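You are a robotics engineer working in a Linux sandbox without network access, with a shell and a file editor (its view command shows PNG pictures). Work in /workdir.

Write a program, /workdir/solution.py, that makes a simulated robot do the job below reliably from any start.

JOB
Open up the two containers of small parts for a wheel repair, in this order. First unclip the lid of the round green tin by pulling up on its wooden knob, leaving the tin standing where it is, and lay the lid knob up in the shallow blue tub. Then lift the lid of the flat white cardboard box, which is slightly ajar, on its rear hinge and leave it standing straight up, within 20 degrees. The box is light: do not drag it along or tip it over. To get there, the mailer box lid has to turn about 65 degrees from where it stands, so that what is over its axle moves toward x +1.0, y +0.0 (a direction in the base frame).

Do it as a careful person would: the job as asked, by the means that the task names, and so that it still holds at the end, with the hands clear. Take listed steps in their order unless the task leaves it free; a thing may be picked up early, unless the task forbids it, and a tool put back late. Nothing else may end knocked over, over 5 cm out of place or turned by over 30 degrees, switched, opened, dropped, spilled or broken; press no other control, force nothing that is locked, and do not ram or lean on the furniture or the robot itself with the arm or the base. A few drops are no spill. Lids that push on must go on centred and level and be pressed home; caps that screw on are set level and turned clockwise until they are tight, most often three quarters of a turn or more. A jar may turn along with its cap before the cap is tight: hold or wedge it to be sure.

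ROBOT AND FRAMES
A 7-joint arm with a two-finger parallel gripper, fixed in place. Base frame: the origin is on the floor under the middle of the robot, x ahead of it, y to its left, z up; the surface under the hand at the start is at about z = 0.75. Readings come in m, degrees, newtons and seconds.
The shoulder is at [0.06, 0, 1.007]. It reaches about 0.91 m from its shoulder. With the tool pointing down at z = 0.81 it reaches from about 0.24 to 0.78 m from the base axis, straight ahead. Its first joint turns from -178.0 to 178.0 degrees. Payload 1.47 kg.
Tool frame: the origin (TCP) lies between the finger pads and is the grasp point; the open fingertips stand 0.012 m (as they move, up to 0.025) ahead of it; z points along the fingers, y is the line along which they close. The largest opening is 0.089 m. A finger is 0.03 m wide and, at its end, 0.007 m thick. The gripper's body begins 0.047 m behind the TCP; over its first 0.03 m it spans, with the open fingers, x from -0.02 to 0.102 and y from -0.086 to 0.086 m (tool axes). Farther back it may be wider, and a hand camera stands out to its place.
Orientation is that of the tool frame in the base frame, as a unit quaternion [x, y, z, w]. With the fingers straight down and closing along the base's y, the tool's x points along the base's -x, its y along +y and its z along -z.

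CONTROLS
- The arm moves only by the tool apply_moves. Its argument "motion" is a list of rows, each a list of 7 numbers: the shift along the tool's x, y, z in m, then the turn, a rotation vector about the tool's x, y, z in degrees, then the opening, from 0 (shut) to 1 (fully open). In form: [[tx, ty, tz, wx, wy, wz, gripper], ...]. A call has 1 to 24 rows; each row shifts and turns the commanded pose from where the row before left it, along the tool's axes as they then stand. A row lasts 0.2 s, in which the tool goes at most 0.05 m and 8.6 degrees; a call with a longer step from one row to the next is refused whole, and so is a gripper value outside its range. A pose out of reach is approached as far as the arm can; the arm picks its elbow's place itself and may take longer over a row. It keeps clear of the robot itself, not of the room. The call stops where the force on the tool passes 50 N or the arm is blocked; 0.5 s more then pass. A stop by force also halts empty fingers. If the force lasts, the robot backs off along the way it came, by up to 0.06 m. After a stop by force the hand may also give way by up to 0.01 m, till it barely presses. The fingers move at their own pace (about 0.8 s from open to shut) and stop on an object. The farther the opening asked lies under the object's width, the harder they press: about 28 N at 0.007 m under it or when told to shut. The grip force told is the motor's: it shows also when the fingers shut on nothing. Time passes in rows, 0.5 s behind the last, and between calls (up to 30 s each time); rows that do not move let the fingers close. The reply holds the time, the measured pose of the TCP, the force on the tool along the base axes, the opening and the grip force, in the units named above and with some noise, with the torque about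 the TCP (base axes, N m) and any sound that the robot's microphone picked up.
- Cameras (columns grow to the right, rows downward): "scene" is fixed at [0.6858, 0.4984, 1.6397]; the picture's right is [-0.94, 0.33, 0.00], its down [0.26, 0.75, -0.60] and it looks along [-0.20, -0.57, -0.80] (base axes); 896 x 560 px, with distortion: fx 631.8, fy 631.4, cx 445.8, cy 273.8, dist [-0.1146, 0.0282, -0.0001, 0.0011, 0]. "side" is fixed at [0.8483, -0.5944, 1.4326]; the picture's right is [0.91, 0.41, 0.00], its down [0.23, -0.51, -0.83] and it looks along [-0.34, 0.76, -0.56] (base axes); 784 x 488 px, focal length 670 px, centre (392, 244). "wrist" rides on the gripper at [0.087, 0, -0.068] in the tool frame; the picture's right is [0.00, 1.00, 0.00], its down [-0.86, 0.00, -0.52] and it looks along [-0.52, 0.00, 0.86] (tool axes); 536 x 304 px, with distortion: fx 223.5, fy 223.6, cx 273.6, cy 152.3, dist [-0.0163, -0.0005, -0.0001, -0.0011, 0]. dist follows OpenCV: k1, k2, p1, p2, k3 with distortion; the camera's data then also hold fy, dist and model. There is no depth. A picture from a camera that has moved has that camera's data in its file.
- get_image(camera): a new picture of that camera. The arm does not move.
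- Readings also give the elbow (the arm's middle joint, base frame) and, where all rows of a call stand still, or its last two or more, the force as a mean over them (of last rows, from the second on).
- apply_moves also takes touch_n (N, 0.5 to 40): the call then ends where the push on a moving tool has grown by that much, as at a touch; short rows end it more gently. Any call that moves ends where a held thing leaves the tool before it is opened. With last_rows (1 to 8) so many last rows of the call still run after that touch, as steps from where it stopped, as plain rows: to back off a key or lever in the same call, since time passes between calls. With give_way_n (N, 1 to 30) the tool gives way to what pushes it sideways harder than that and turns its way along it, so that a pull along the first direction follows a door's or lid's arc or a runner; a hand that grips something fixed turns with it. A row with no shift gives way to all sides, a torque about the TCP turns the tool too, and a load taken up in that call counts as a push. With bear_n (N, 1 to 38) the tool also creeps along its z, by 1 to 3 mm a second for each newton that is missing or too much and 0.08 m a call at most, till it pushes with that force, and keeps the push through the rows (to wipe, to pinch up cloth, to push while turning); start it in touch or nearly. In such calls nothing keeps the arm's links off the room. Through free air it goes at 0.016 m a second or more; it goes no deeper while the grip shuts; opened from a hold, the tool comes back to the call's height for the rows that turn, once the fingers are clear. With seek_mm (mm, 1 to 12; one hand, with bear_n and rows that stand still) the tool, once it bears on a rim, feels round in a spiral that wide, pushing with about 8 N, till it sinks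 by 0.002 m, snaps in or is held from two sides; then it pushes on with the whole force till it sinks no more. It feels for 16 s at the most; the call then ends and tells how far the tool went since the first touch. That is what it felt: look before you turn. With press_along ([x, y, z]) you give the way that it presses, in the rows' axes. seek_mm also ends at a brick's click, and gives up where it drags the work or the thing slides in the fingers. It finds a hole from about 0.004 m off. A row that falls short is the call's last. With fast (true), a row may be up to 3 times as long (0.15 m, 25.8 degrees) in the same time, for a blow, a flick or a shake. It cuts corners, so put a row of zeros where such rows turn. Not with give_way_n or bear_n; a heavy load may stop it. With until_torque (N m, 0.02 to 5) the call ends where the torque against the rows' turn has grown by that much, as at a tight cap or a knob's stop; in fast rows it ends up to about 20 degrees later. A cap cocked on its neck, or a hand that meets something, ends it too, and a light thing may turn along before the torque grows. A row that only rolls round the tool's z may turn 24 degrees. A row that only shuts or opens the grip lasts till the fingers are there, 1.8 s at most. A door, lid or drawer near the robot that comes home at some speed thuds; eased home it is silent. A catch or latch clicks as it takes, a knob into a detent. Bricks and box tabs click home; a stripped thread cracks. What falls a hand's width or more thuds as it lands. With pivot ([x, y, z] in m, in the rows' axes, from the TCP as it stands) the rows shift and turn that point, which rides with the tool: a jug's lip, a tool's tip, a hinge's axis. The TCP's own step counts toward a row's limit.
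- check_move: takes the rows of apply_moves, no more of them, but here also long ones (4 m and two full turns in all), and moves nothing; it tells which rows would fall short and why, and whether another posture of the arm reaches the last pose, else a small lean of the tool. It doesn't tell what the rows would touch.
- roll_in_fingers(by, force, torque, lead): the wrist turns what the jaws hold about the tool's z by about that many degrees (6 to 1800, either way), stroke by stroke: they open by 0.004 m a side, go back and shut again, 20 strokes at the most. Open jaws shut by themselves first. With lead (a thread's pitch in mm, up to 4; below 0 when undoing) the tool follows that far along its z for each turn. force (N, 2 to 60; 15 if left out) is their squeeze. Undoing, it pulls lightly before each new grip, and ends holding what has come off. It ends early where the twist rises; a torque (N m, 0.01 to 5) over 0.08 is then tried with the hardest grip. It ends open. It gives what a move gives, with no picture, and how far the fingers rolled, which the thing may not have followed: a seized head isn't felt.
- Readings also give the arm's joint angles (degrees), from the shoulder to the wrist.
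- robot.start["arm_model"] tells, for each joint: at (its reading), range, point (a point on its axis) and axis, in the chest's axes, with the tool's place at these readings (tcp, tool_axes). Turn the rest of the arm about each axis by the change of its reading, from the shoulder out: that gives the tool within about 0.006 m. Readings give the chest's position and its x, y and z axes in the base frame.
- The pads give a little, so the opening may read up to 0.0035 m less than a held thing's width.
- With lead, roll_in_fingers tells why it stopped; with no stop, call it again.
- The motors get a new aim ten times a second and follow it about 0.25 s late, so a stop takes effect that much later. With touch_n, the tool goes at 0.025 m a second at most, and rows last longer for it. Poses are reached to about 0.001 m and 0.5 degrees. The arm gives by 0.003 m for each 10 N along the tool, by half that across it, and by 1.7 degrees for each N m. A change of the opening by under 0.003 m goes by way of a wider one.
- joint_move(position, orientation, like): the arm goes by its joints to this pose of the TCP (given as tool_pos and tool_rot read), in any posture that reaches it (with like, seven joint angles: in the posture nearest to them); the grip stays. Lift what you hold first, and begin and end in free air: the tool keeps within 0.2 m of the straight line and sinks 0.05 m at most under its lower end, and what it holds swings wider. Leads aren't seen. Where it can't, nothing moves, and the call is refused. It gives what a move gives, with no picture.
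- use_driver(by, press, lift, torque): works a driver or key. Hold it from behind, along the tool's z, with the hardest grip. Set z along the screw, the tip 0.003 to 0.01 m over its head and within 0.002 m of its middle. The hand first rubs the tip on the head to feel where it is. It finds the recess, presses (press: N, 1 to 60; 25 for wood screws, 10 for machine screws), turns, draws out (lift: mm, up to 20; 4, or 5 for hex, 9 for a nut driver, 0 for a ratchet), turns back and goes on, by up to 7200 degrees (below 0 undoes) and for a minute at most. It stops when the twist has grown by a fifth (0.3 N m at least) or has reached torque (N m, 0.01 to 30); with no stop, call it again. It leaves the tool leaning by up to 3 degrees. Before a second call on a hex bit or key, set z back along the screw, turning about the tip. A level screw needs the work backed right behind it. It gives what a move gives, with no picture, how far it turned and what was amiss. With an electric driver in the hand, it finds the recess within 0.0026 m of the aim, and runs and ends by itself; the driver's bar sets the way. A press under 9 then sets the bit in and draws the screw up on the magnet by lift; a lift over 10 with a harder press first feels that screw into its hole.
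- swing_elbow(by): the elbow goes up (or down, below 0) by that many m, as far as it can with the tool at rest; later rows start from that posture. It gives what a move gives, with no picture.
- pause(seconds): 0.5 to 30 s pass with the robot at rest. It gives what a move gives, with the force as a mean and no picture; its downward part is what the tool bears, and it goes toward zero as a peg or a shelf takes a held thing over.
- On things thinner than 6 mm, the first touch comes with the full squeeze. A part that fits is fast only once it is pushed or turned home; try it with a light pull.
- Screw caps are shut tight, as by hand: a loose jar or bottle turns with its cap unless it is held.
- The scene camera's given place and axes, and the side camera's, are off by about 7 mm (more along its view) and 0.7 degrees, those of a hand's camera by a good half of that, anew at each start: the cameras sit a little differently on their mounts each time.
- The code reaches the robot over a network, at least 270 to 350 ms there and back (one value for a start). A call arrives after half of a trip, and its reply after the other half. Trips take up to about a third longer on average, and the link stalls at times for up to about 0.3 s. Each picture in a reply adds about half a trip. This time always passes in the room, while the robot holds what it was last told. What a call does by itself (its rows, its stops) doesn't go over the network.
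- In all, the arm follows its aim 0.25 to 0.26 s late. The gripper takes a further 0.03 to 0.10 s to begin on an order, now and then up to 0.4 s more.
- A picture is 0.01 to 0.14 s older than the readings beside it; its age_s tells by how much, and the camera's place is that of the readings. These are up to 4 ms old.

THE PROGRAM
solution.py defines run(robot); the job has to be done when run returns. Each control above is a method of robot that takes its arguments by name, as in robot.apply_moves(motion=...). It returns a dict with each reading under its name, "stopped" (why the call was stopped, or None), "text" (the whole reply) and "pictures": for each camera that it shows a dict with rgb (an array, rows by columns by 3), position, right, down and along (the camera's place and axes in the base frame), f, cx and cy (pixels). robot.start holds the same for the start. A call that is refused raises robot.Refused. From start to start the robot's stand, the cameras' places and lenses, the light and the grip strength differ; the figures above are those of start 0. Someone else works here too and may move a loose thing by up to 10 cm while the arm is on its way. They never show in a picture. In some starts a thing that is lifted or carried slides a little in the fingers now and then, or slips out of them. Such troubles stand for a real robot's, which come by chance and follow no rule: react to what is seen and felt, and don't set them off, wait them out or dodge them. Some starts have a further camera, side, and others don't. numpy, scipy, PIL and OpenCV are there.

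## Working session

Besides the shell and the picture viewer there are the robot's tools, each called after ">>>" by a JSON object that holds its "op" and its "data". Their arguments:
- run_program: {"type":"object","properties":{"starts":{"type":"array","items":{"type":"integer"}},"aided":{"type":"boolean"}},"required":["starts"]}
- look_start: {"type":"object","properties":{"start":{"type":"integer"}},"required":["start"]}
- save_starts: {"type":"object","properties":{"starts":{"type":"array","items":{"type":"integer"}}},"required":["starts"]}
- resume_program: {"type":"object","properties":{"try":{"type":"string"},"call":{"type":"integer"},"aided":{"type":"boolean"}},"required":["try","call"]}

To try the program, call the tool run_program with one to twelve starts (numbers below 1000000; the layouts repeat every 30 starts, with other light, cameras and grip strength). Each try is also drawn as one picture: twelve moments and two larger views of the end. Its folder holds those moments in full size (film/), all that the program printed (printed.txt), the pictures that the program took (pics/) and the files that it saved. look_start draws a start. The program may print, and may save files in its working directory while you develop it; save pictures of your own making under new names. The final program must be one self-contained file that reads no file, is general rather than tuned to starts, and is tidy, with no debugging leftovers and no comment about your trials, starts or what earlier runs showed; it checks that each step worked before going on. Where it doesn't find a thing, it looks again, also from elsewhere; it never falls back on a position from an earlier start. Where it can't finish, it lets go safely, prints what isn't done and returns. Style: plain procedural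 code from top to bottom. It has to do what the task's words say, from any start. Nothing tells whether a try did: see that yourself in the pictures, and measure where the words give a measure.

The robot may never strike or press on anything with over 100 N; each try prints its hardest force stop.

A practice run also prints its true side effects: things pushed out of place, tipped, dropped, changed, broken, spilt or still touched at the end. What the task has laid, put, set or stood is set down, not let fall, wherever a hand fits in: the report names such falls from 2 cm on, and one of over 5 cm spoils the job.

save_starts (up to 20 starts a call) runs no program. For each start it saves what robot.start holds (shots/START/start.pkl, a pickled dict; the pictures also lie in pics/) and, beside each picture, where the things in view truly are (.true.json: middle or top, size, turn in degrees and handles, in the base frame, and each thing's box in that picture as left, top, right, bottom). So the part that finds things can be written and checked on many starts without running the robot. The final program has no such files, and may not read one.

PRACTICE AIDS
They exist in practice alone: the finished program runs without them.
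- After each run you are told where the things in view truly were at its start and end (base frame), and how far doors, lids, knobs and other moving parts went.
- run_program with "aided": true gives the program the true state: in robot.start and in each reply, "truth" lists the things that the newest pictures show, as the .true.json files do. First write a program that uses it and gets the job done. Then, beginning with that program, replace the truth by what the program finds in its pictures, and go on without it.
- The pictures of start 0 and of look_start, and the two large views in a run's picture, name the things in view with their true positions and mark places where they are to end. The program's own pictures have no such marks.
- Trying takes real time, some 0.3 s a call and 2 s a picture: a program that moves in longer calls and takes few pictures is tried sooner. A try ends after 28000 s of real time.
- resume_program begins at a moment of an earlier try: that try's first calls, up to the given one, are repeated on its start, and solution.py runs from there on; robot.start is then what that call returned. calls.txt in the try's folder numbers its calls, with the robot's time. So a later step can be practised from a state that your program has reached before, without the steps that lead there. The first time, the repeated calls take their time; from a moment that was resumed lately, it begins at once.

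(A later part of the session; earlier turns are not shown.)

View /workdir/pics/m.png

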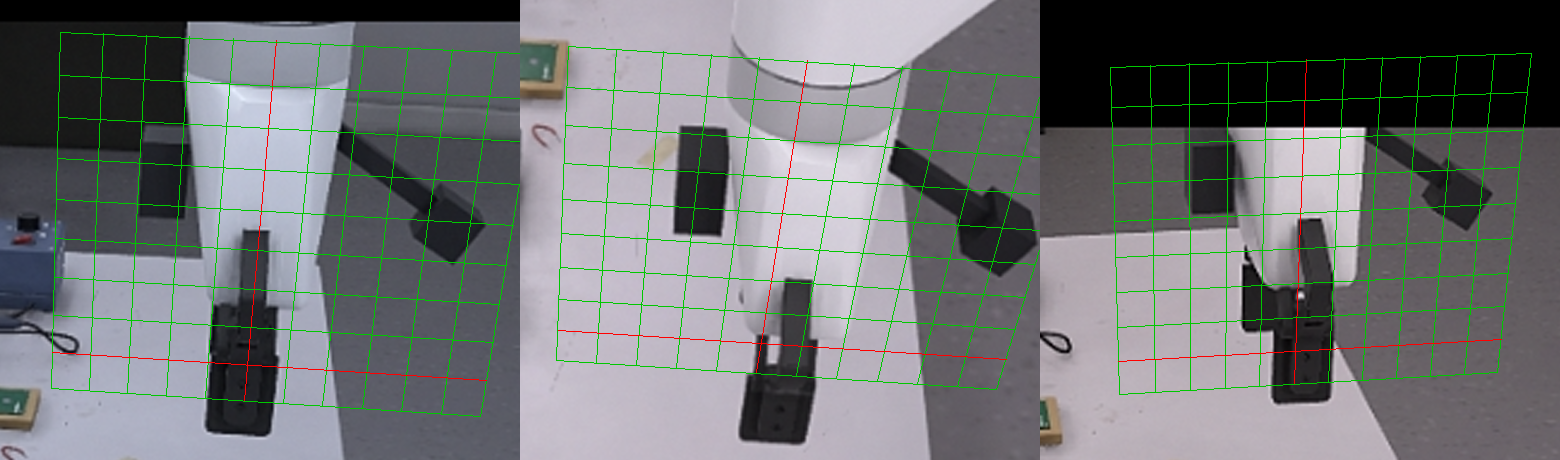

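```bash
cd /workdir; ls; ls dev; cat dev/p1_head.py dev/p2_pics.py
```

```text
crop.py
dev
pics
runs
shots
solution.py
start0
summ.py
data.py
e1.py
e2.py
e3.py
lib.py
mont.py
p1_head.py
p2_pics.py
p3_find.py
p4_box.py
t1.py
t2.py
t3.py
t4.py
t5.py
"""Take the lid off the green tin and lay it in the blue tub, then stand the white box's lid upright.

Everything is found with the wrist camera. Lengths are in metres, angles in degrees, places in the base frame.
"""
import cv2
import numpy as np
from scipy.optimize import least_squares
from scipy.spatial.transform import Rotation

# The bench and the robot.
TABLE = 0.75
SHOULDER = np.array([0.06, 0.0, 1.007])
UP = np.array([0.0, 0.0, 1.0])
FULL_OPENING = 0.089
FINGER_HALF_WIDTH = 0.015
FINGER_THICKNESS = 0.007
PAD_GIVE = 0.001
TIP_OPEN, TIP_SHUT = 0.012, 0.025

# The tin's lid and its knob, as (radius, height above the knob's middle) rings.
KNOB_RINGS = [(0.0085, 0.005), (0.011, 0.002), (0.011, -0.002), (0.0085, -0.005)]
LID_RINGS = [(0.031, -0.019), (0.0345, -0.0215), (0.0355, -0.025), (0.0355, -0.039)]
KNOB_HEIGHT = 0.039
TIN_KNOB_HEIGHT = 0.065

# The tub: length, width and height, the radius of its corners and the height of its floor.
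TUB_SIZE = (0.13, 0.095, 0.035)
TUB_CORNER = 0.01
TUB_FLOOR = 0.004

# The box. Its own frame lies on the bench under the middle of the hinge, with x toward the rear.
BOX_DEPTH, BOX_WIDTH, BOX_HEIGHT = 0.1145, 0.112, 0.035
HINGE_HEIGHT = 0.037
BOX_LID_LENGTH, FLAP_LENGTH = 0.115, 0.036
FLAP_SHORT_END = 0.052
AJAR, UPRIGHT = 25.0, 90.0


class Unfinished(Exception):
    """A step that cannot be completed."""


# ---------------------------------------------------------------- geometry

def turn(axis, degrees):
    return Rotation.from_euler(axis, degrees, degrees=True).as_matrix()


def tool_axes(heading, pitch):
    """The fingers point along the heading, pitched down; they close level and the camera is on top."""
    level = np.array([[0.0, 0.0, 1.0], [0.0, -1.0, 0.0], [1.0, 0.0, 0.0]])
    return turn("z", heading) @ turn("y", pitch) @ level


def bearing(point):
    return np.degrees(np.arctan2(point[1] - SHOULDER[1], point[0] - SHOULDER[0]))


def level_distance(a, b):
    return np.hypot(a[0] - b[0], a[1] - b[1])


def tip_reach(opening):
    """How far the fingertips stand ahead of the TCP at this opening."""
    return TIP_SHUT - (TIP_SHUT - TIP_OPEN) * (opening / FULL_OPENING) ** 2


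def block(xs, ys, zs):
    return np.array([[x, y, z] for x in xs for y in ys for z in zs])


def rings(profile):
    angles = np.linspace(0, 2 * np.pi, 48, endpoint=False)
    return np.vstack([np.c_[r * np.cos(angles), r * np.sin(angles), np.full(48, z)] for r, z in profile])


# ---------------------------------------------------------------- pictures

def make_view(picture, position, axes, opening, mount):
    """An undistorted, white-balanced wrist picture with its camera, corrected by the mount's error."""
    matrix = np.array([[picture["f"], 0, picture["cx"]], [0, picture.get("fy", picture["f"]), picture["cy"]], [0, 0, 1]])
    height, width = picture["rgb"].shape[:2]
    maps = cv2.initUndistortRectifyMap(matrix, np.array(picture.get("dist", np.zeros(5))), None, matrix,
                                       (width, height), cv2.CV_32FC1)
    rgb = cv2.remap(picture["rgb"].astype(np.float32), *maps, cv2.INTER_LINEAR, borderMode=cv2.BORDER_REPLICATE)
    grey = rgb.mean(axis=2)
    low, high = np.percentile(grey, [70, 92])
    rgb /= np.median(rgb[(grey >= low) & (grey <= high)], axis=0)
    view = {"rgb": rgb, "grey": rgb.mean(axis=2), "matrix": matrix, "tcp": position, "tool": axes, "opening": opening,
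            "eye": np.array(picture["position"], float),
            "axes": np.column_stack([picture["right"], picture["down"], picture["along"]])}
    view = remounted(view, mount)
    view["clear"] = ~hand_mask(view)
    return view


def remounted(view, mount):
    """The view with its camera shifted along the tool's axes and rolled about its line of sight."""
    return {**view, "eye": view["eye"] + view["tool"] @ mount[:3], "axes": view["axes"] @ turn("z", mount[3])}


def project(view, points):
    seen = (np.asarray(points) - view["eye"]) @ view["axes"] @ view["matrix"].T
    return seen[..., :2] / np.maximum(seen[..., 2:], 1e-3)


def on_level(view, pixel, z):
    """The point at height z that this pixel shows."""
    ray = view["axes"] @ np.linalg.solve(view["matrix"], [pixel[0], pixel[1], 1.0])
    return view["eye"] + ray * (z - view["eye"][2]) / min(ray[2], -1e-3)


def sample(image, pixels):
    """The image at these pixels, interpolated; zero outside it."""
    grid = np.asarray(pixels, np.float32)
    values = cv2.remap(np.asarray(image, np.float32), grid.reshape(-1, grid.shape[-2], 2), None, cv2.INTER_LINEAR)
    return values.reshape(grid.shape[:-1] + image.shape[2:])


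def hull(view, points):
    return cv2.convexHull(np.clip(project(view, points), -5000, 5000).astype(np.float32))[:, 0].astype(float)


def silhouette(view, points):
    mask = np.zeros(view["grey"].shape, np.uint8)
    return cv2.fillConvexPoly(mask, np.round(hull(view, points)).astype(np.int32), 1) > 0


def grown(mask, pixels):
    return cv2.dilate(mask.astype(np.uint8), np.ones((2 * pixels + 1, 2 * pixels + 1), np.uint8)) > 0


def hand_mask(view):
    """The pixels that the fingers and their links may cover, and the picture's border."""
    mask = np.ones(view["grey"].shape, bool)
    mask[2:-2, 2:-2] = False
    inner, tip = view["opening"] / 2, tip_reach(view["opening"])
    for side in (-1, 1):
        finger = block((-0.017, 0.017), (side * (inner - 0.001), side * (inner + 0.009)), (tip + 0.002, tip - 0.05))
        shank = block((-0.017, 0.017), (side * inner, side * (inner + 0.015)), (tip - 0.014, tip - 0.05))
        link = np.vstack([block((-0.02, 0.02), (side * inner, side * (inner + 0.02)), (tip - 0.034,)),
                          block((-0.02, 0.02), (side * inner, side * (inner + 0.05)), (tip - 0.065,))])
        for part in (finger, shank, link):
            mask |= silhouette(view, view["tcp"] + part @ view["tool"].T)
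    return mask


def colour_mask(view, hues, saturation):
    hue, chroma, value = cv2.split(cv2.cvtColor(cv2.GaussianBlur(view["rgb"], (0, 0), 0.7), cv2.COLOR_RGB2HSV))
    return (hue > hues[0]) & (hue < hues[1]) & (chroma > saturation) & (value > 0.1)


def green(view):
    return colour_mask(view, (80, 165), 0.2)


def blue(view):
    return colour_mask(view, (185, 218), 0.2)


def wooden(view):
    return colour_mask(view, (12, 60), 0.25)


def strongest_edge(image, pixels, normals, reach):
    """The sharpest change within reach of each pixel along its normal: where it lies and how strong it is."""
    offsets = np.arange(-reach - 1, reach + 1.01, 0.25)
    profiles = sample(image, pixels[:, None] + offsets[:, None] * normals[:, None]).reshape(len(pixels), len(offsets), -1)
    slopes = np.linalg.norm(profiles[:, 8:] - profiles[:, :-8], axis=2) / 2
    best = slopes.argmax(axis=1)
    inner = (best > 0) & (best < slopes.shape[1] - 1)
    return pixels + offsets[4:-4][best][:, None] * normals, slopes.max(axis=1) * inner


def border_pixels(image, mask, usable):
    """Points of the picture's edge along the outer border of a mask, where the picture is usable."""
    soft = cv2.GaussianBlur(mask.astype(np.float32), (0, 0), 1.5)
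    contours = cv2.findContours((soft > 0.5).astype(np.uint8), cv2.RETR_EXTERNAL, cv2.CHAIN_APPROX_NONE)[0]
    pixels = np.array([(x, y) for contour in contours for x, y in contour[:, 0] if usable[y, x]], float).reshape(-1, 2)
    if not len(pixels):
        return pixels
    normals = sample(np.dstack(np.gradient(soft)[::-1]), pixels)
    normals /= np.maximum(np.linalg.norm(normals, axis=1), 1e-6)[:, None]
    edge, strength = strongest_edge(image, pixels, normals, 3)
    return edge[strength > 0]


def outside_by(view, points, pixels):
    """How far each pixel lies outside the outline of a convex body (below zero: inside)."""
    corners = hull(view, points)
    sides = np.roll(corners, -1, axis=0) - corners
    normals = np.c_[sides[:, 1], -sides[:, 0]] / np.maximum(np.linalg.norm(sides, axis=1), 1e-9)[:, None]
    return (pixels @ normals.T - np.sum(corners * normals, axis=1)).max(axis=1)


def robust_fit(residuals, start, units):
    """Least squares that disregards outliers. The units are small steps of each parameter."""
    start, units = np.array(start, float), np.array(units, float)
    steps = np.zeros(len(start))
    for tolerance in (4.0, 1.0):
        steps = least_squares(lambda s: residuals(start + (s - 100) * units), steps + 100, loss="cauchy",
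                              f_scale=tolerance, diff_step=1e-3, max_nfev=30).x - 100
    return start + steps * units


def mount_error(views):
    """How the camera sits on its mount, from where the open fingers show in uncorrected views."""
    view = views[0]
    brightest = np.max([v["grey"] for v in views], axis=0)
    inner, tip = view["opening"] / 2 + PAD_GIVE, tip_reach(view["opening"])
    fingers = []
    for side in (-1, 1):
        corners = view["tcp"] + block((-FINGER_HALF_WIDTH, FINGER_HALF_WIDTH),
                                      (side * inner, side * (inner + FINGER_THICKNESS)), (tip, tip - 0.06)) @ view["tool"].T
        near = grown(silhouette(view, corners), 25)
        dark = near & (brightest < 0.55)
        pixels = border_pixels(brightest, dark, ~grown(~near, 3))
        if len(pixels) < 30:
            return np.zeros(4)
        depth = pixels[:, 1] - pixels[:, 1].min()
        inward = side * (pixels[:, 0] - pixels[depth < 3, 0].mean()) < 0
        fingers.append((corners, pixels[depth < np.where(inward, 75, 20)]))

    def residuals(mount):
        moved = remounted(view, mount)
        return np.concatenate([outside_by(moved, corners, pixels) for corners, pixels in fingers] + [mount / [0.01, 0.01, 0.01, 0.3]])

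    return robust_fit(residuals, np.zeros(4), [0.001, 0.001, 0.001, 0.3])
```

```bash
cd /workdir; cat dev/p3_find.py dev/p4_box.py
```

```text
# ---------------------------------------------------------------- the tin's lid

def knobs_in(view):
    """Wooden knobs that stand on a round green lid, best first, as (score, place)."""
    is_green, is_wood = green(view), wooden(view)
    count, _, stats, middles = cv2.connectedComponentsWithStats(is_wood.astype(np.uint8))
    found = []
    for index in range(1, count):
        for height in (TIN_KNOB_HEIGHT, KNOB_HEIGHT):
            place = on_level(view, middles[index], TABLE + height)
            knob = silhouette(view, place + rings(KNOB_RINGS))
            if not 0.4 * knob.sum() < stats[index, cv2.CC_STAT_AREA] < 1.8 * knob.sum():
                continue
            lid = silhouette(view, place + rings(LID_RINGS)) & ~grown(knob, 1)
            if (lid & view["clear"]).sum() < 0.6 * lid.sum() + 20:
                continue
            around = silhouette(view, place + rings([(0.06, -0.02)])) & ~lid & view["clear"]
            score = is_green[lid & view["clear"]].mean() - 0.5 * is_green[around].mean()
            if score > 0.45:
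                found.append((score, place))
    return sorted(found, key=lambda item: -item[0])


def lid_points(profile, pose):
    """A pose is the knob's middle followed by the lid's tilts about x and y."""
    return pose[:3] + rings(profile) @ (turn("y", pose[4]) @ turn("x", pose[3])).T


def fit_lid(views, place):
    """The lid's pose from the outlines of lid and knob, and the share of the outlines that agrees with it."""
    outlines = []
    for view in views:
        knob_zone = silhouette(view, place + rings([(0.022, 0.0)]))
        lid_zone = silhouette(view, place + rings([(0.055, -0.02)]))
        knob = wooden(view) & knob_zone
        outlines.append((view, KNOB_RINGS, border_pixels(view["rgb"], knob, view["clear"])))
        outlines.append((view, LID_RINGS, border_pixels(view["rgb"], green(view) & lid_zone, view["clear"] & ~grown(knob, 3))))

    def misses(pose):
        return np.concatenate([outside_by(view, lid_points(profile, pose), pixels) for view, profile, pixels in outlines])

    pose = robust_fit(lambda p: np.append(misses(p), p[3:] / 3), [*place, 0, 0], [0.001, 0.001, 0.001, 1, 1])
    return pose, np.sum(np.abs(misses(pose)) < 2) / max(len(misses(pose)), 50)


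# ---------------------------------------------------------------- the tub

def tub_points(tub):
    """A tub is (x, y, heading of its long side)."""
    corners = block((-1, 1), (-1, 1), (0,)) * [TUB_SIZE[0] / 2 - TUB_CORNER, TUB_SIZE[1] / 2 - TUB_CORNER, 0]
    rounding = rings([(TUB_CORNER - 0.002, 0.0), (TUB_CORNER, TUB_SIZE[2])])[::3]
    return (corners[:, None] + rounding).reshape(-1, 3) @ turn("z", tub[2]).T + [tub[0], tub[1], TABLE]


def find_tub(view, near=None):
    """The blue tub, which the hand and the lid may partly hide, or None."""
    is_blue = blue(view)
    usable = view["clear"] & ~grown(green(view) | wooden(view), 2)
    step = 0.003
    xs, ys = np.meshgrid(view["eye"][0] + np.arange(-0.5, 0.5, step), view["eye"][1] + np.arange(-0.5, 0.5, step))
    pixels = project(view, np.dstack([xs, ys, np.full(xs.shape, TABLE + 0.8 * TUB_SIZE[2])]))
    plan_blue, plan_other = sample(is_blue & usable, pixels), sample(~is_blue & usable, pixels)
    allowed = np.ones(xs.shape, bool) if near is None else np.hypot(xs - near[0], ys - near[1]) < 0.2
    u, v = np.meshgrid(np.arange(-35, 36) * step, np.arange(-35, 36) * step)
    best_score, tub = 0.2, None
    for heading in range(0, 180, 6):
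        c, s = np.cos(np.radians(heading)), np.sin(np.radians(heading))
        beyond = np.maximum(np.abs(c * u + s * v) - TUB_SIZE[0] / 2, np.abs(c * v - s * u) - TUB_SIZE[1] / 2)
        inside, rim = (beyond < 0).astype(np.float32), ((beyond > 0.003) & (beyond < 0.02)).astype(np.float32)
        scores = (cv2.filter2D(plan_blue, -1, inside - 2 * rim) - 2 * cv2.filter2D(plan_other, -1, inside)) / inside.sum()
        at = np.unravel_index(np.argmax(scores * allowed), scores.shape)
        if scores[at] > best_score and allowed[at]:
            best_score, tub = scores[at], np.array([xs[at], ys[at], heading])
    if tub is None:
        return None
    zone = grown(silhouette(view, tub_points(tub)), 12)
    outline = border_pixels(view["rgb"], is_blue & zone, ~grown(~usable, 2))
    if len(outline) < 40:
        return None
    guess = tub
    tub = robust_fit(lambda t: np.append(outside_by(view, tub_points(t), outline), (t - guess) / [0.01, 0.01, 10]),
                     guess, [0.001, 0.001, 1])
    return tub if np.mean(np.abs(outside_by(view, tub_points(tub), outline)) < 2.5) > 0.6 else None


# ---------------------------------------------------------------- the box

def box_to_base(box, points):
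    """A box is (x, y, heading, lid angle, height of the bench under it), with x and y under its hinge's middle."""
    return np.asarray(points) @ turn("z", box[2]).T + [box[0], box[1], box[4]]


def lid_point(angle, along, below, y=0.0):
    """A point of the box's lid in the box's frame: so far from the hinge and so far under the lid's face."""
    c, s = np.cos(np.radians(angle)), np.sin(np.radians(angle))
    return np.array([-along * c - below * s, y, HINGE_HEIGHT + along * s - below * c])


def box_faces(angle):
    """The four walls, the lid and its flap, each as four corners in order."""
    half = BOX_WIDTH / 2
    plan = [(0, -half), (0, half), (-BOX_DEPTH, half), (-BOX_DEPTH, -half)]
    walls = [[(*a, 0), (*b, 0), (*b, BOX_HEIGHT), (*a, BOX_HEIGHT)] for a, b in zip(plan, plan[1:] + plan[:1])]
    lid = [lid_point(angle, along, 0, y) for along, y in [(0, half), (0, -half), (BOX_LID_LENGTH, -half), (BOX_LID_LENGTH, half)]]
    flap = [lid_point(angle, BOX_LID_LENGTH, below, y)
            for below, y in [(0, half), (0, -FLAP_SHORT_END), (FLAP_LENGTH, -FLAP_SHORT_END), (FLAP_LENGTH, half)]]
    return np.array(walls + [lid, flap], float)


def box_edges(angle, spacing):
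    """Points along the box's edges, and the way the edge runs at each, in the box's frame."""
    faces = box_faces(angle)
    edges = [(face[i], face[(i + 1) % 4]) for face in faces[:4] for i in range(3)]
    edges = edges[:2] + edges[3:] + [(face[i], face[(i + 1) % 4]) for face, sides in zip(faces[4:], [range(4), range(1, 4)]) for i in sides]
    points, ways = [], []
    for a, b in edges:
        count = max(2, round(np.linalg.norm(b - a) / spacing))
        points.append(a + (np.arange(count)[:, None] + 0.5) / count * (b - a))
        ways.append(np.tile((b - a) / np.linalg.norm(b - a), (count, 1)))
    return np.vstack(points), np.vstack(ways)


def in_sight(box, points, eye):
    """Which of these points of the box are not hidden from the eye by the box itself."""
    eye = turn("z", box[2]).T @ (eye - box_to_base(box, np.zeros(3)))
    on_wall = points[:, 2] < BOX_HEIGHT - 0.001
    points = points + 0.02 * on_wall[:, None] * (points - [-BOX_DEPTH / 2, 0, 0]) * [1, 1, 0]
    seen = np.ones(len(points), bool)
    for face in box_faces(box[3]):
        sides = np.array([face[1] - face[0], face[3] - face[0]])
        normal = np.cross(*sides)
        share = ((face[0] - points) @ normal) / ((eye - points) @ normal + 1e-15)
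        hit = (points + share[:, None] * (eye - points) - face[0]) @ sides.T / np.sum(sides ** 2, axis=1)
        seen &= ~((share > 0.001) & (share < 1) & np.all((hit > -0.01) & (hit < 1.01), axis=1))
    return seen


def edge_normals(view, points, ways):
    runs = project(view, points + 0.001 * ways) - project(view, points)
    return runs[..., ::-1] * [1, -1] / np.maximum(np.linalg.norm(runs, axis=-1, keepdims=True), 1e-9)


def edge_field(view, blur):
    """For each pixel the direction of its edge as a doubled angle, faint or strong alike, and whether it is unlike card."""
    smooth = cv2.GaussianBlur(np.log(view["grey"] + 0.05), (0, 0), 1.0)
    gy, gx = np.gradient(smooth)
    weight = view["clear"] / (gx ** 2 + gy ** 2 + 0.012 ** 2)
    unlike = ((np.ptp(view["rgb"], axis=2) > 0.16) | (view["grey"] < 0.4)) & view["clear"]
    return cv2.GaussianBlur(np.dstack([(gx ** 2 - gy ** 2) * weight, 2 * gx * gy * weight, unlike]).astype(np.float32), (0, 0), blur)


def box_scores(view, field, box, shifts):
    """How well the picture's edges agree with the box, for each of these level shifts of it."""
    points, ways = box_edges(box[3], 0.012)
    seen = in_sight(box, points, view["eye"])
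    points, ways = box_to_base(box, points[seen]), ways[seen] @ turn("z", box[2]).T
    nx, ny = edge_normals(view, points, ways).T
    found = sample(field, project(view, points + shifts[:, None]))
    agreement = (found[..., 0] * (nx ** 2 - ny ** 2) + found[..., 1] * 2 * nx * ny).mean(axis=1)
    card = [lid_point(box[3], BOX_LID_LENGTH * along, 0, BOX_WIDTH * y) for along in (0.3, 0.6, 0.9) for y in (-0.4, -0.15, 0.15, 0.4)]
    return agreement - sample(field, project(view, box_to_base(box, card) + shifts[:, None]))[..., 2].mean(axis=1)


def search_box(views, places, headings, angles):
    """The box near any of these places that agrees best with the pictures."""
    fields = [edge_field(view, 1.5) for view in views]
    offsets = np.arange(-0.027, 0.028, 0.006)
    shifts = block(offsets, offsets, (0,))
    best_score, best = -np.inf, None
    for x, y in places:
        middle = np.array([x - BOX_DEPTH / 2, y, TABLE])
        seeing = [(view, field) for view, field in zip(views, fields) if in_picture(view, middle)]
        for heading, angle in [(h, a) for h in headings for a in angles] if seeing else []:
            box = np.array([x, y, heading, angle, TABLE])
            scores = sum(box_scores(view, field, box, shifts) for view, field in seeing) / np.sqrt(len(seeing))
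            if scores.max() > best_score:
                best_score, best = scores.max(), box + np.append(shifts[scores.argmax()], [0, 0])
    return best


def in_picture(view, point):
    u, v = project(view, point)
    return 0 < u < view["grey"].shape[1] and 0 < v < view["grey"].shape[0]


def fit_box(views, box):
    """The box drawn onto the nearest edges in the pictures, and the least share of its edges that a picture confirms."""
    images = [cv2.GaussianBlur(view["grey"], (0, 0), 0.8) for view in views]
    for reach in (6, 4, 2.5, 2.5):
        points, ways = box_edges(box[3], 0.004)
        matches = []
        for view, image in zip(views, images):
            places = box_to_base(box, points)
            pixels, normals = project(view, places), edge_normals(view, places, ways @ turn("z", box[2]).T)
            seen = in_sight(box, points, view["eye"]) & (sample(grown(~view["clear"], 4) == 0, pixels) > 0.99)
            if seen.sum() > 20:
                edge, strength = strongest_edge(image, pixels[seen], normals[seen], reach)
                matches.append((view, seen, edge, normals[seen], np.clip(strength / 0.012 - 0.25, 0, 1)))
        if not matches:
            return box, 0.0

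        def misses(trial):
            places = box_to_base(trial, box_edges(trial[3], 0.004)[0])
            return [np.sum((project(view, places[seen]) - edge) * normals, axis=1) for view, seen, edge, normals, _ in matches]

        weights = np.concatenate([match[4] for match in matches])
        box = robust_fit(lambda b: np.append(np.concatenate(misses(b)) * weights, (b[4] - TABLE) / 0.001), box,
                         [0.001, 0.001, 1, 1, 0.001])
    return box, min(np.mean((np.abs(miss) < 1.5) & (match[4] > 0.1)) for miss, match in zip(misses(box), matches))
```

```bash
cd /workdir; cat dev/lib.py dev/e3.py; cat dev/data.py; cat dev/t1.py; cat dev/t3.py; cat dev/mont.py
```

```text
import numpy as np, cv2, pickle, time
from scipy.spatial.transform import Rotation as Rt
np.set_printoptions(precision=4,suppress=True,linewidth=200)
S={}
LOG=[]
def note(r):
    S['r']=r; return r
def pose():
    r=S['r']; return np.array(r['tool_pos'],float), Rt.from_quat(r['tool_rot']).as_matrix()
def frame(yaw,pitch=90,roll=0):
    "z points along heading yaw, pitched down by pitch; x (camera) up/outward"
    R=np.array([[0,0,1],[0,-1,0],[1,0,0]],float)
    return Rt.from_euler('z',yaw,degrees=True).as_matrix()@Rt.from_euler('y',pitch,degrees=True).as_matrix()@R@Rt.from_euler('z',roll,degrees=True).as_matrix()
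def rows(way,grip,step=0.04,turn=8.0):
    p,R=S.get('aim') or pose(); out=[]
    for q,Q in way:
        q=np.array(q,float)
        w=Rt.from_matrix(R.T@Q).as_rotvec()
        n=max(1,int(np.ceil(max(np.linalg.norm(q-p)/step,np.degrees(np.linalg.norm(w))/turn))))
        d=(q-p)/n; dR=Rt.from_rotvec(w/n).as_matrix()
        for i in range(n):
            out.append([*map(float,R.T@d),*map(float,np.degrees(w/n)),float(grip)]); R=R@dR
        p=q
    S['aim']=(p,R)
    return out
def go(robot,way,grip,step=0.04,turn=8.0,**kw):
    m=rows(way,grip,step,turn)
    for i in range(0,len(m),24):
        r=note(robot.apply_moves(motion=m[i:i+24],**kw))
        if r['stopped']: print('STOP',r['stopped']); S['aim']=None; break
    return r
def show(tag=''):
    r=S['r']; print(tag,'t',r['time'],r['tool_pos'],'F',r['ft_force'],'w',r['gripper_width'],r['finger_force'],'j',r['joint angles'],list(r.get('pictures',{})),{k:v for k,v in r.items() if 'sound' in k or 'hear' in k})
def snap(robot,cam='wrist',tag=''):
    r=robot.get_image(camera=cam); LOG.append((tag,r)); return r
def truth(r,name):
    for t in r.get('truth',[]):
        if t['name']==name: return t
def dump():
    pickle.dump(LOG,open('log.pkl','wb'))

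def jm(robot,p,R,like=None):
    r=note(robot.joint_move(position=[float(v) for v in p],orientation=[float(v) for v in Rt.from_matrix(R).as_quat()],like=like)); S['aim']=(np.array(p,float),R); return r
SH=np.array([0.06,0,1.007])
def heading(p): return np.degrees(np.arctan2(p[1]-SH[1],p[0]-SH[0]))
def radial(p,pitch,roll=0): return np.array(p,float),frame(heading(p),pitch,roll)
K={}
def look(robot,tag,cam='wrist'):
    r=robot.get_image(camera=cam); r['pose']=S['r']; LOG.append((tag,r))
    for t in r.get('truth',[]):
        n=t['name']
        if n=='lid' and t['size'][0]<0.05: continue
        if n in K and np.linalg.norm(np.array(K[n]['centre'][:2])-t['centre'][:2])>0.008 and n not in('lid','wood offcut','o-ring') and tag not in('in','top','open'): print('MOVED',tag,n,K[n]['centre'],K[n].get('yaw'),t['centre'],t.get('yaw'))
        K[n]=t
    return r
import builtins
def print(*a): builtins.print(*a,file=open('out.txt','a'))
def run(robot):
    try: run2(robot)
    finally: dump()
def run2(robot):
    note(robot.start); LOG.append(('start',robot.start))
    for t in robot.start['truth']:
        if not(t['name']=='lid' and t['size'][0]<0.05): K[t['name']]=t
    K.setdefault('sponge tub',{'centre':list(np.array(K['screw tin']['centre'])+[0.105,0.235,-0.003])})
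    for i,h in enumerate((-35,0,35)):
        p=SH+[0.47*np.cos(np.radians(h)),0.47*np.sin(np.radians(h)),0.07]
        if i==0: jm(robot,*radial(p,55),like=[h,0,0,110,0,20,0])
        else: go(robot,[radial(p,55)],1,turn=8.5,step=0.049)
        show('survey'); look(robot,'survey')
    def over(c,back,z,pit):
        c=np.array(c,float); u=c-SH; u[2]=0; u/=np.linalg.norm(u)
        p=c-back*u; p[2]=z
        return radial(p,pit)
    go(robot,[over(K['sponge tub']['centre'],0.08,0.95,60)],1); show('tub'); look(robot,'tub')
    go(robot,[over(K['screw tin']['centre'],0.07,0.95,60)],1); show('tin'); look(robot,'tin1')
    def grasp(up=0):
        k=np.array(K['lid']['handles'][0]); R=frame(heading(k),70)
        return k-0.017*R[:,2]+[0,0,up],R
    for it in range(3):
        k=K['lid']['handles'][0]
        go(robot,[grasp(0.05)],1); show('tin'); look(robot,'tin2')
        if np.linalg.norm(np.array(k)-K['lid']['handles'][0])<0.004: break
    go(robot,[grasp(0.02)],0.55,step=0.02)
    go(robot,[grasp(0)],0.55,step=0.004,touch_n=4); show('down'); look(robot,'tin3')
    note(robot.apply_moves(motion=[[0,0,0,0,0,0,0]])); show('grip')
    p,R=S['aim'] or pose()
    go(robot,[(p+[0,0,0.032],R)],0,step=0.003); show('pull'); look(robot,'held'); print(K['lid'],K['screw tin'])
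    z=p[2]+0.032
    def tubpose(z):
        k=np.array(K['sponge tub']['centre']); R=frame(heading(k),70); p=k-0.017*R[:,2]; p[2]=z
        return p,R
    for it in range(3):
        k=K['sponge tub']['centre']
        go(robot,[tubpose(z)],0,step=0.02); show('carry'); look(robot,'carry'); print(K['lid'])
        if np.linalg.norm(np.array(k)-K['sponge tub']['centre'])<0.004: break
    if S['r']['gripper_width']>0.01:
        go(robot,[tubpose(0.795)],0,step=0.002,touch_n=2.5); show('set'); look(robot,'set'); print(K['lid'],K['sponge tub'])
        S['aim']=None
    note(robot.apply_moves(motion=[[0,0,0,0,0,0,0.5]])); show('open')
    p,R=pose()
    go(robot,[(p+[0,0,0.06],R)],0.5,step=0.02); look(robot,'placed0')
    go(robot,[over(K['sponge tub']['centre'],0.08,0.95,60)],1); look(robot,'placed'); print(K['lid'],K['sponge tub'])
    look(robot,'placed','scene')
    def piv():
        t=K['mailer box lid']; a=np.array(t['axis']); return np.array(t['pivot']),np.degrees(np.arctan2(-a[0],a[1]))
    def view(dx,dy,z,pit,roll):
        P,yaw=piv(); p=P+Rt.from_euler('z',yaw,degrees=True).apply([dx,dy,0]); p[2]=z
        return p,frame(yaw,pit)
    go(robot,[radial(view(-0.25,0.14,1.0,50,0)[0],50)],0)
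    for v in [(-0.19,0.14,0.90,35,0),(-0.19,-0.14,0.90,35,0),(-0.2,0,0.88,30,0)]:
        go(robot,[view(*v)],0); show('box'); look(robot,'box')
    L,F=0.115,0.032
    def at(th,pit,d,low=0):
        P,yaw=piv(); Z=Rt.from_euler('z',yaw,degrees=True)
        t=np.radians(th); R=frame(yaw,pit)
        E=P+Z.apply(L*np.array([-np.cos(t),0,np.sin(t)])+F*np.array([-np.sin(t),0,-np.cos(t)]))
        U=E+d*R[:,2]-low*R[:,0]
        return U-0.015*R[:,0]-0.025*R[:,2],R
    go(robot,[at(25,30,-0.025,0.005)],0,step=0.02); show('pre'); look(robot,'pre'); print(K['mailer box lid'])
    go(robot,[at(25,30,0.010,0.005)],0,step=0.005); show('in'); look(robot,'in')
    go(robot,[at(th,np.interp(th,[40,90],[30,38]),0.012) for th in range(28,90,2)],0,step=0.006); show('top'); look(robot,'top')
    go(robot,[at(88,38,0.012,0.01),at(88,38,-0.03,0.03)],0,step=0.01); show('out')
    for v in [(-0.2,0,0.94,30,0),(-0.17,0.14,0.93,35,0)]:
        go(robot,[view(*v)],0); show('box'); look(robot,'open')
    print(K['mailer box lid'])

import pickle,glob,numpy as np,cv2,re
from scipy.spatial.transform import Rotation as Rt
np.set_printoptions(precision=4,suppress=True,linewidth=200)
def load(d):
    L=pickle.load(open(d+'/log.pkl','rb')); out=[]
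    for tag,r in L:
        if 'wrist' not in r['pictures']: continue
        ps=r.get('pose',r); v=dict(r['pictures']['wrist']); v['tag']=tag
        v['tcp']=np.array(ps['tool_pos']); v['R']=Rt.from_quat(ps['tool_rot']).as_matrix(); v['width']=ps['gripper_width']; v['truth']=r.get('truth',[])
        out.append(v)
    return out
def tr(v,name):
    for t in v['truth']:
        if t['name']==name and not(name=='lid' and t['size'][0]<0.05): return t
def proj(v,P):
    P=np.atleast_2d(P)-v['position']; x=P@v['right']/(P@v['along']); y=P@v['down']/(P@v['along'])
    k=v.get('dist',np.zeros(5)); r=x*x+y*y; g=1+k[0]*r+k[1]*r*r
    return np.c_[v['cx']+v['f']*(x*g+2*k[2]*x*y+k[3]*(r+2*x*x)),v['cy']+v.get('fy',v['f'])*(y*g+k[2]*(r+2*y*y)+2*k[3]*x*y)]
RUNS=sorted(glob.glob('runs/006*')+glob.glob('runs/007*'))
import sys,time; sys.path.insert(0,'dev')
from data import *
exec(''.join(open(f'dev/{n}.py').read() for n in ('p1_head','p2_pics','p3_find','p4_box')))
def mv(v,m): 
    w=make_view(v,v['tcp'],v['R'],v['width'],m); w['tag']=v['tag']; w['truth']=v['truth']; return w
def views(d):
    V=load(d); m=mount_error([mv(v,np.zeros(4)) for v in V if v['tag']=='survey'])
    return V,m,[mv(v,m) for v in V]
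if __name__=='__main__':
  for d in RUNS:
    V,m,W=views(d); print(d,'mount',m*[1e3,1e3,1e3,1])
    T={w['tag']:w for w in W}
    k=np.array(tr(T['tin2'],'lid')['handles'][0])
    print('  knobs',[[(round(s,2),(p-k).round(3).tolist()) for s,p in knobs_in(w)[:1]] for w in W[1:4]])
    for tags in (['tin2'],['tin1','tin2']):
        p,q=fit_lid([T[t] for t in tags],knobs_in(T['tin2'])[0][1]); print('  lid',((p[:3]-k)*1e3).round(1),p[3:].round(1),round(q,2),end='')
    k=np.array(tr(T['placed'],'lid')['handles'][0])
    p,q=fit_lid([T['placed0'],T['placed']],knobs_in(T['placed0'])[0][1]); print('  placed',((p[:3]-k)*1e3).round(1),p[3:].round(1),round(q,2))
    t=tr(T['carry'],'sponge tub'); t=np.array(t['centre'][:2]+[t['yaw']+180])
    o=[]
    for w in W[1:4]+[T[t] for t in ('tub','carry','set','placed')]:
        u=find_tub(w); o.append(None if u is None else ((u-t)*[1e3,1e3,1]).round(1).tolist())
    print('  tub',o)
exec(open('dev/t1.py').read().split("if __name__")[0])
from mont import mont
def true_box(w):
    t=tr(w,'mailer box lid'); a=t['axis']; return np.array([t['pivot'][0],t['centre'][1],np.degrees(np.arctan2(-a[0],a[1])),t['now'],0.75])
def draw(w,b,sc=3,r=80):
    pts,_=box_edges(b[3],0.004); px=project(w,box_to_base(b,pts[in_sight(b,pts,w['eye'])]))
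    c=((px.min(0)+px.max(0))/2).astype(int); r=int(np.ptp(px,axis=0).max()/2+15)
    im=(np.clip(w['rgb']*0.9,0,1)*255).astype(np.uint8)[...,::-1]
    sc=520/(2*r); M=np.array([[sc,0,260-sc*c[0]],[0,sc,260-sc*c[1]]])
    im=cv2.warpAffine(im,M,(520,520),flags=cv2.INTER_CUBIC)[60:460]
    im=np.ascontiguousarray(im)
    for p in (px-c)*sc+[260,200]: cv2.circle(im,(int(round(p[0])),int(round(p[1]))),1,(0,0,255),-1)
    return im
U=np.array([1e3,1e3,1,1,1e3])
PL=[(x,y) for x in np.arange(0.45,1.05,0.06) for y in np.arange(-0.6,0.61,0.06)]
if __name__=='__main__':
  ims=[]
  for d in RUNS:
    V,m,W=views(d); tb=true_box(W[2]); t0=time.time()
    b=search_box(W[1:4],PL,range(-30,31,10),[25]); t1=time.time()-t0
    B=[w for w in W if w['tag']=='box']; pre=[w for w in W if w['tag']=='pre']; O=[w for w in W if w['tag']=='open']
    print(d,round(t1,1),((b-tb)*U).round(0),end=' ')
    b,q=fit_box(W[2:4],b); print(((b-tb)*U).round(1),round(q,2),end=' ')
    b,q=fit_box(B+pre,b); print(((b-tb)*U).round(1),round(q,2),end=' ')
    o=search_box(O,[b[:2]],[b[2]],range(10,135,5)); o,q=fit_box(O,o); print(((o-true_box(O[0]))*U).round(1),round(q,2))
    if d==RUNS[1]: ims+=[draw(w,b) for w in B+pre]+[draw(w,o) for w in O]
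  mont(ims,3,'pics/m.png')
import sys,glob,cv2,numpy as np
def mont(ims,cols,out):
    while len(ims)%cols: ims.append(np.zeros_like(ims[0]))
    cv2.imwrite(out,np.vstack([np.hstack(ims[j:j+cols]) for j in range(0,len(ims),cols)]))
if __name__=='__main__':
    fs=sorted(glob.glob(sys.argv[1]+'/pics/*_wrist.png'))
    if len(sys.argv)>2: fs=eval('fs['+sys.argv[2]+']')
    ims=[]
    for f in fs:
        m=cv2.imread(f); cv2.putText(m,f.split('/')[-1][:3],(3,14),0,0.5,(0,0,255),1); ims.append(m)
    mont(ims,3,'pics/m.png')
```

```bash
cd /workdir; ls runs; d=$(ls -d runs/007* | head -1); ls $d; python3 dev/mont.py $d; cat $d/out.txt | cut -c1-260
```

```text
003_start4
004_start1
005_start2
006_start2
007_start17
007_start20
007_start3
007_start31
007_start4
007_start42
007_start5
007_start53
calls.txt
film
film.png
log.pkl
out.txt
pics
printed.txt
solution.py
survey t 3.5 [0.445, -0.2693, 1.0771] F [0.6, -0.2, 0.2] w 0.0889 0.1 j [-12.4, -27.5, -20.3, 137.5, -18.2, 34.4, 13.4] [] {}
survey t 6.8 [0.5302, -0.0017, 1.0765] F [-0.9, -0.1, -0.3] w 0.0889 0.1 j [9.6, -26.1, -9.0, 138.0, -7.4, 32.9, 5.4] [] {}
survey t 9.2 [0.446, 0.2692, 1.0769] F [0.3, -0.3, 0.9] w 0.0889 0.1 j [31.5, -25.7, 3.1, 138.0, 2.7, 32.6, -2.0] [] {}
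tub t 12.1 [0.4997, 0.4775, 0.9492] F [0.0, 0.1, -0.8] w 0.0889 0.1 j [39.8, 18.1, 8.0, 109.1, -5.6, 23.2, 3.9] [] {}
tin t 14.8 [0.3943, 0.2567, 0.9491] F [-0.3, 0.0, -0.4] w 0.0889 0.0 j [34.8, -24.8, 3.2, 156.7, 4.0, 17.9, -3.2] [] {}
tin t 16.6 [0.4454, 0.2957, 0.8812] F [0.6, 0.1, -0.4] w 0.0889 0.1 j [32.5, -0.3, 5.0, 140.4, -0.1, 20.0, -0.2] [] {}
down t 21.1 [0.4455, 0.2964, 0.8314] F [0.0, 0.3, -0.1] w 0.0487 0.1 j [32.6, 7.1, 4.6, 142.1, -2.6, 10.9, 1.8] [] {}
grip t 23.1 [0.4455, 0.2965, 0.8318] F [0.0, -0.6, -0.1] w 0.0204 26.3 j [32.6, 7.0, 4.7, 142.1, -2.6, 10.9, 1.7] [] {}
pull t 26.1 [0.4451, 0.2967, 0.8636] F [1.2, -0.2, -0.2] w 0.0204 26.5 j [32.3, 2.2, 5.3, 141.2, -1.0, 16.6, 0.6] [] {'heard': 'pop'}
{'name': 'lid', 'centre': [0.449, 0.301, 0.83], 'size': [0.071, 0.071, 0.044], 'yaw': -89.0, 'tilt': 4, 'foot_top_z': [0.806, 0.855], 'handles': [[0.449, 0.3, 0.848]]} {'name': 'screw tin', 'centre': [0.449, 0.301, 0.77], 'size': [0.066, 0.066, 0.04], 'yaw': -
carry t 30.2 [0.5506, 0.5323, 0.8631] F [1.3, -0.7, -0.3] w 0.0204 26.0 j [41.8, 42.9, 7.5, 79.8, -8.1, 37.6, 4.5] [] {}
{'name': 'lid', 'centre': [0.554, 0.536, 0.83], 'size': [0.071, 0.071, 0.044], 'yaw': -80.0, 'tilt': 4, 'foot_top_z': [0.805, 0.855], 'handles': [[0.554, 0.535, 0.847]]}
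STOP stopped in row 5: the force on the tool changed by as much as was asked; the commanded pose now lies on the row's line, as far along as the tool got
set t 38.0 [0.5511, 0.5312, 0.8111] F [-0.2, 0.2, -0.2] w 0.0204 26.4 j [42.0, 47.3, 6.9, 81.1, -8.8, 31.9, 5.1] [] {}
{'name': 'lid', 'centre': [0.554, 0.535, 0.778], 'size': [0.071, 0.071, 0.044], 'yaw': -80.0, 'tilt': 4, 'foot_top_z': [0.753, 0.803], 'handles': [[0.554, 0.534, 0.795]]} {'name': 'sponge tub', 'centre': [0.555, 0.535, 0.767], 'size': [0.13, 0.095, 0.035], 'ya
open t 39.8 [0.5511, 0.5313, 0.8111] F [0.0, 0.2, -0.7] w 0.044 0.0 j [42.0, 47.3, 6.9, 81.1, -8.8, 31.9, 5.1] [] {}
{'name': 'lid', 'centre': [0.554, 0.534, 0.776], 'size': [0.071, 0.071, 0.044], 'yaw': -80.0, 'tilt': 0, 'foot_top_z': [0.754, 0.798], 'handles': [[0.554, 0.534, 0.793]]} {'name': 'sponge tub', 'centre': [0.555, 0.535, 0.767], 'size': [0.13, 0.095, 0.035], 'ya
box t 49.0 [0.6895, 0.1724, 0.9003] F [-0.2, -0.1, 0.7] w 0.0 20.9 j [65.0, 39.1, -55.9, 123.7, -17.3, -21.6, 50.8] [] {}
box t 52.6 [0.6893, -0.1038, 0.8989] F [0.3, -0.1, 0.3] w 0.0 20.4 j [18.1, 36.5, -46.6, 119.1, -52.1, -42.4, 54.3] [] {}
box t 55.4 [0.6806, 0.0345, 0.8788] F [-0.8, 0.4, 0.0] w 0.0 21.4 j [45.6, 41.1, -51.2, 131.2, -18.6, -44.0, 41.7] [] {}
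pre t 57.7 [0.7095, 0.0344, 0.8121] F [0.0, -0.1, 0.8] w 0.0 21.2 j [39.3, 55.0, -45.2, 121.3, -13.7, -47.6, 44.5] [] {}
{'name': 'mailer box lid', 'centre': [0.815, 0.031, 0.812], 'handles': [[0.768, 0.034, 0.82]], 'moves': 'turns', 'axis': [0.0, 1.0, 0.0], 'pivot': [0.879, 0.034, 0.786], 'now': 25.0, 'shut_open': [0.0, 170.0]}
in t 60.5 [0.739, 0.034, 0.7948] F [0.3, -0.3, -0.3] w 0.0 21.2 j [35.3, 59.4, -42.7, 113.2, -13.5, -45.0, 45.3] [] {}
top t 69.9 [0.8242, 0.0337, 0.8951] F [-0.2, 0.8, 0.4] w 0.0 21.4 j [5.2, 43.3, -10.6, 90.6, -46.2, -8.8, 50.3] [] {}
out t 72.4 [0.7741, 0.0346, 0.8971] F [0.0, 0.3, -0.3] w 0.0 21.6 j [17.4, 36.8, -25.1, 104.7, -43.7, -16.5, 52.3] [] {}
box t 73.8 [0.6814, 0.0344, 0.9392] F [-0.5, -0.4, -0.5] w 0.0 20.7 j [50.1, 30.3, -57.2, 131.6, -26.4, -35.3, 42.9] [] {}
box t 76.2 [0.712, 0.1735, 0.9292] F [0.1, -0.5, -0.5] w 0.0 21.2 j [60.1, 34.9, -51.2, 118.8, -15.9, -15.4, 45.2] [] {}
{'name': 'mailer box lid', 'centre': [0.877, 0.031, 0.855], 'handles': [[0.864, 0.034, 0.901]], 'moves': 'turns', 'axis': [0.0, 1.0, 0.0], 'pivot': [0.881, 0.034, 0.786], 'now': 89.8, 'shut_open': [0.0, 170.0]}
```

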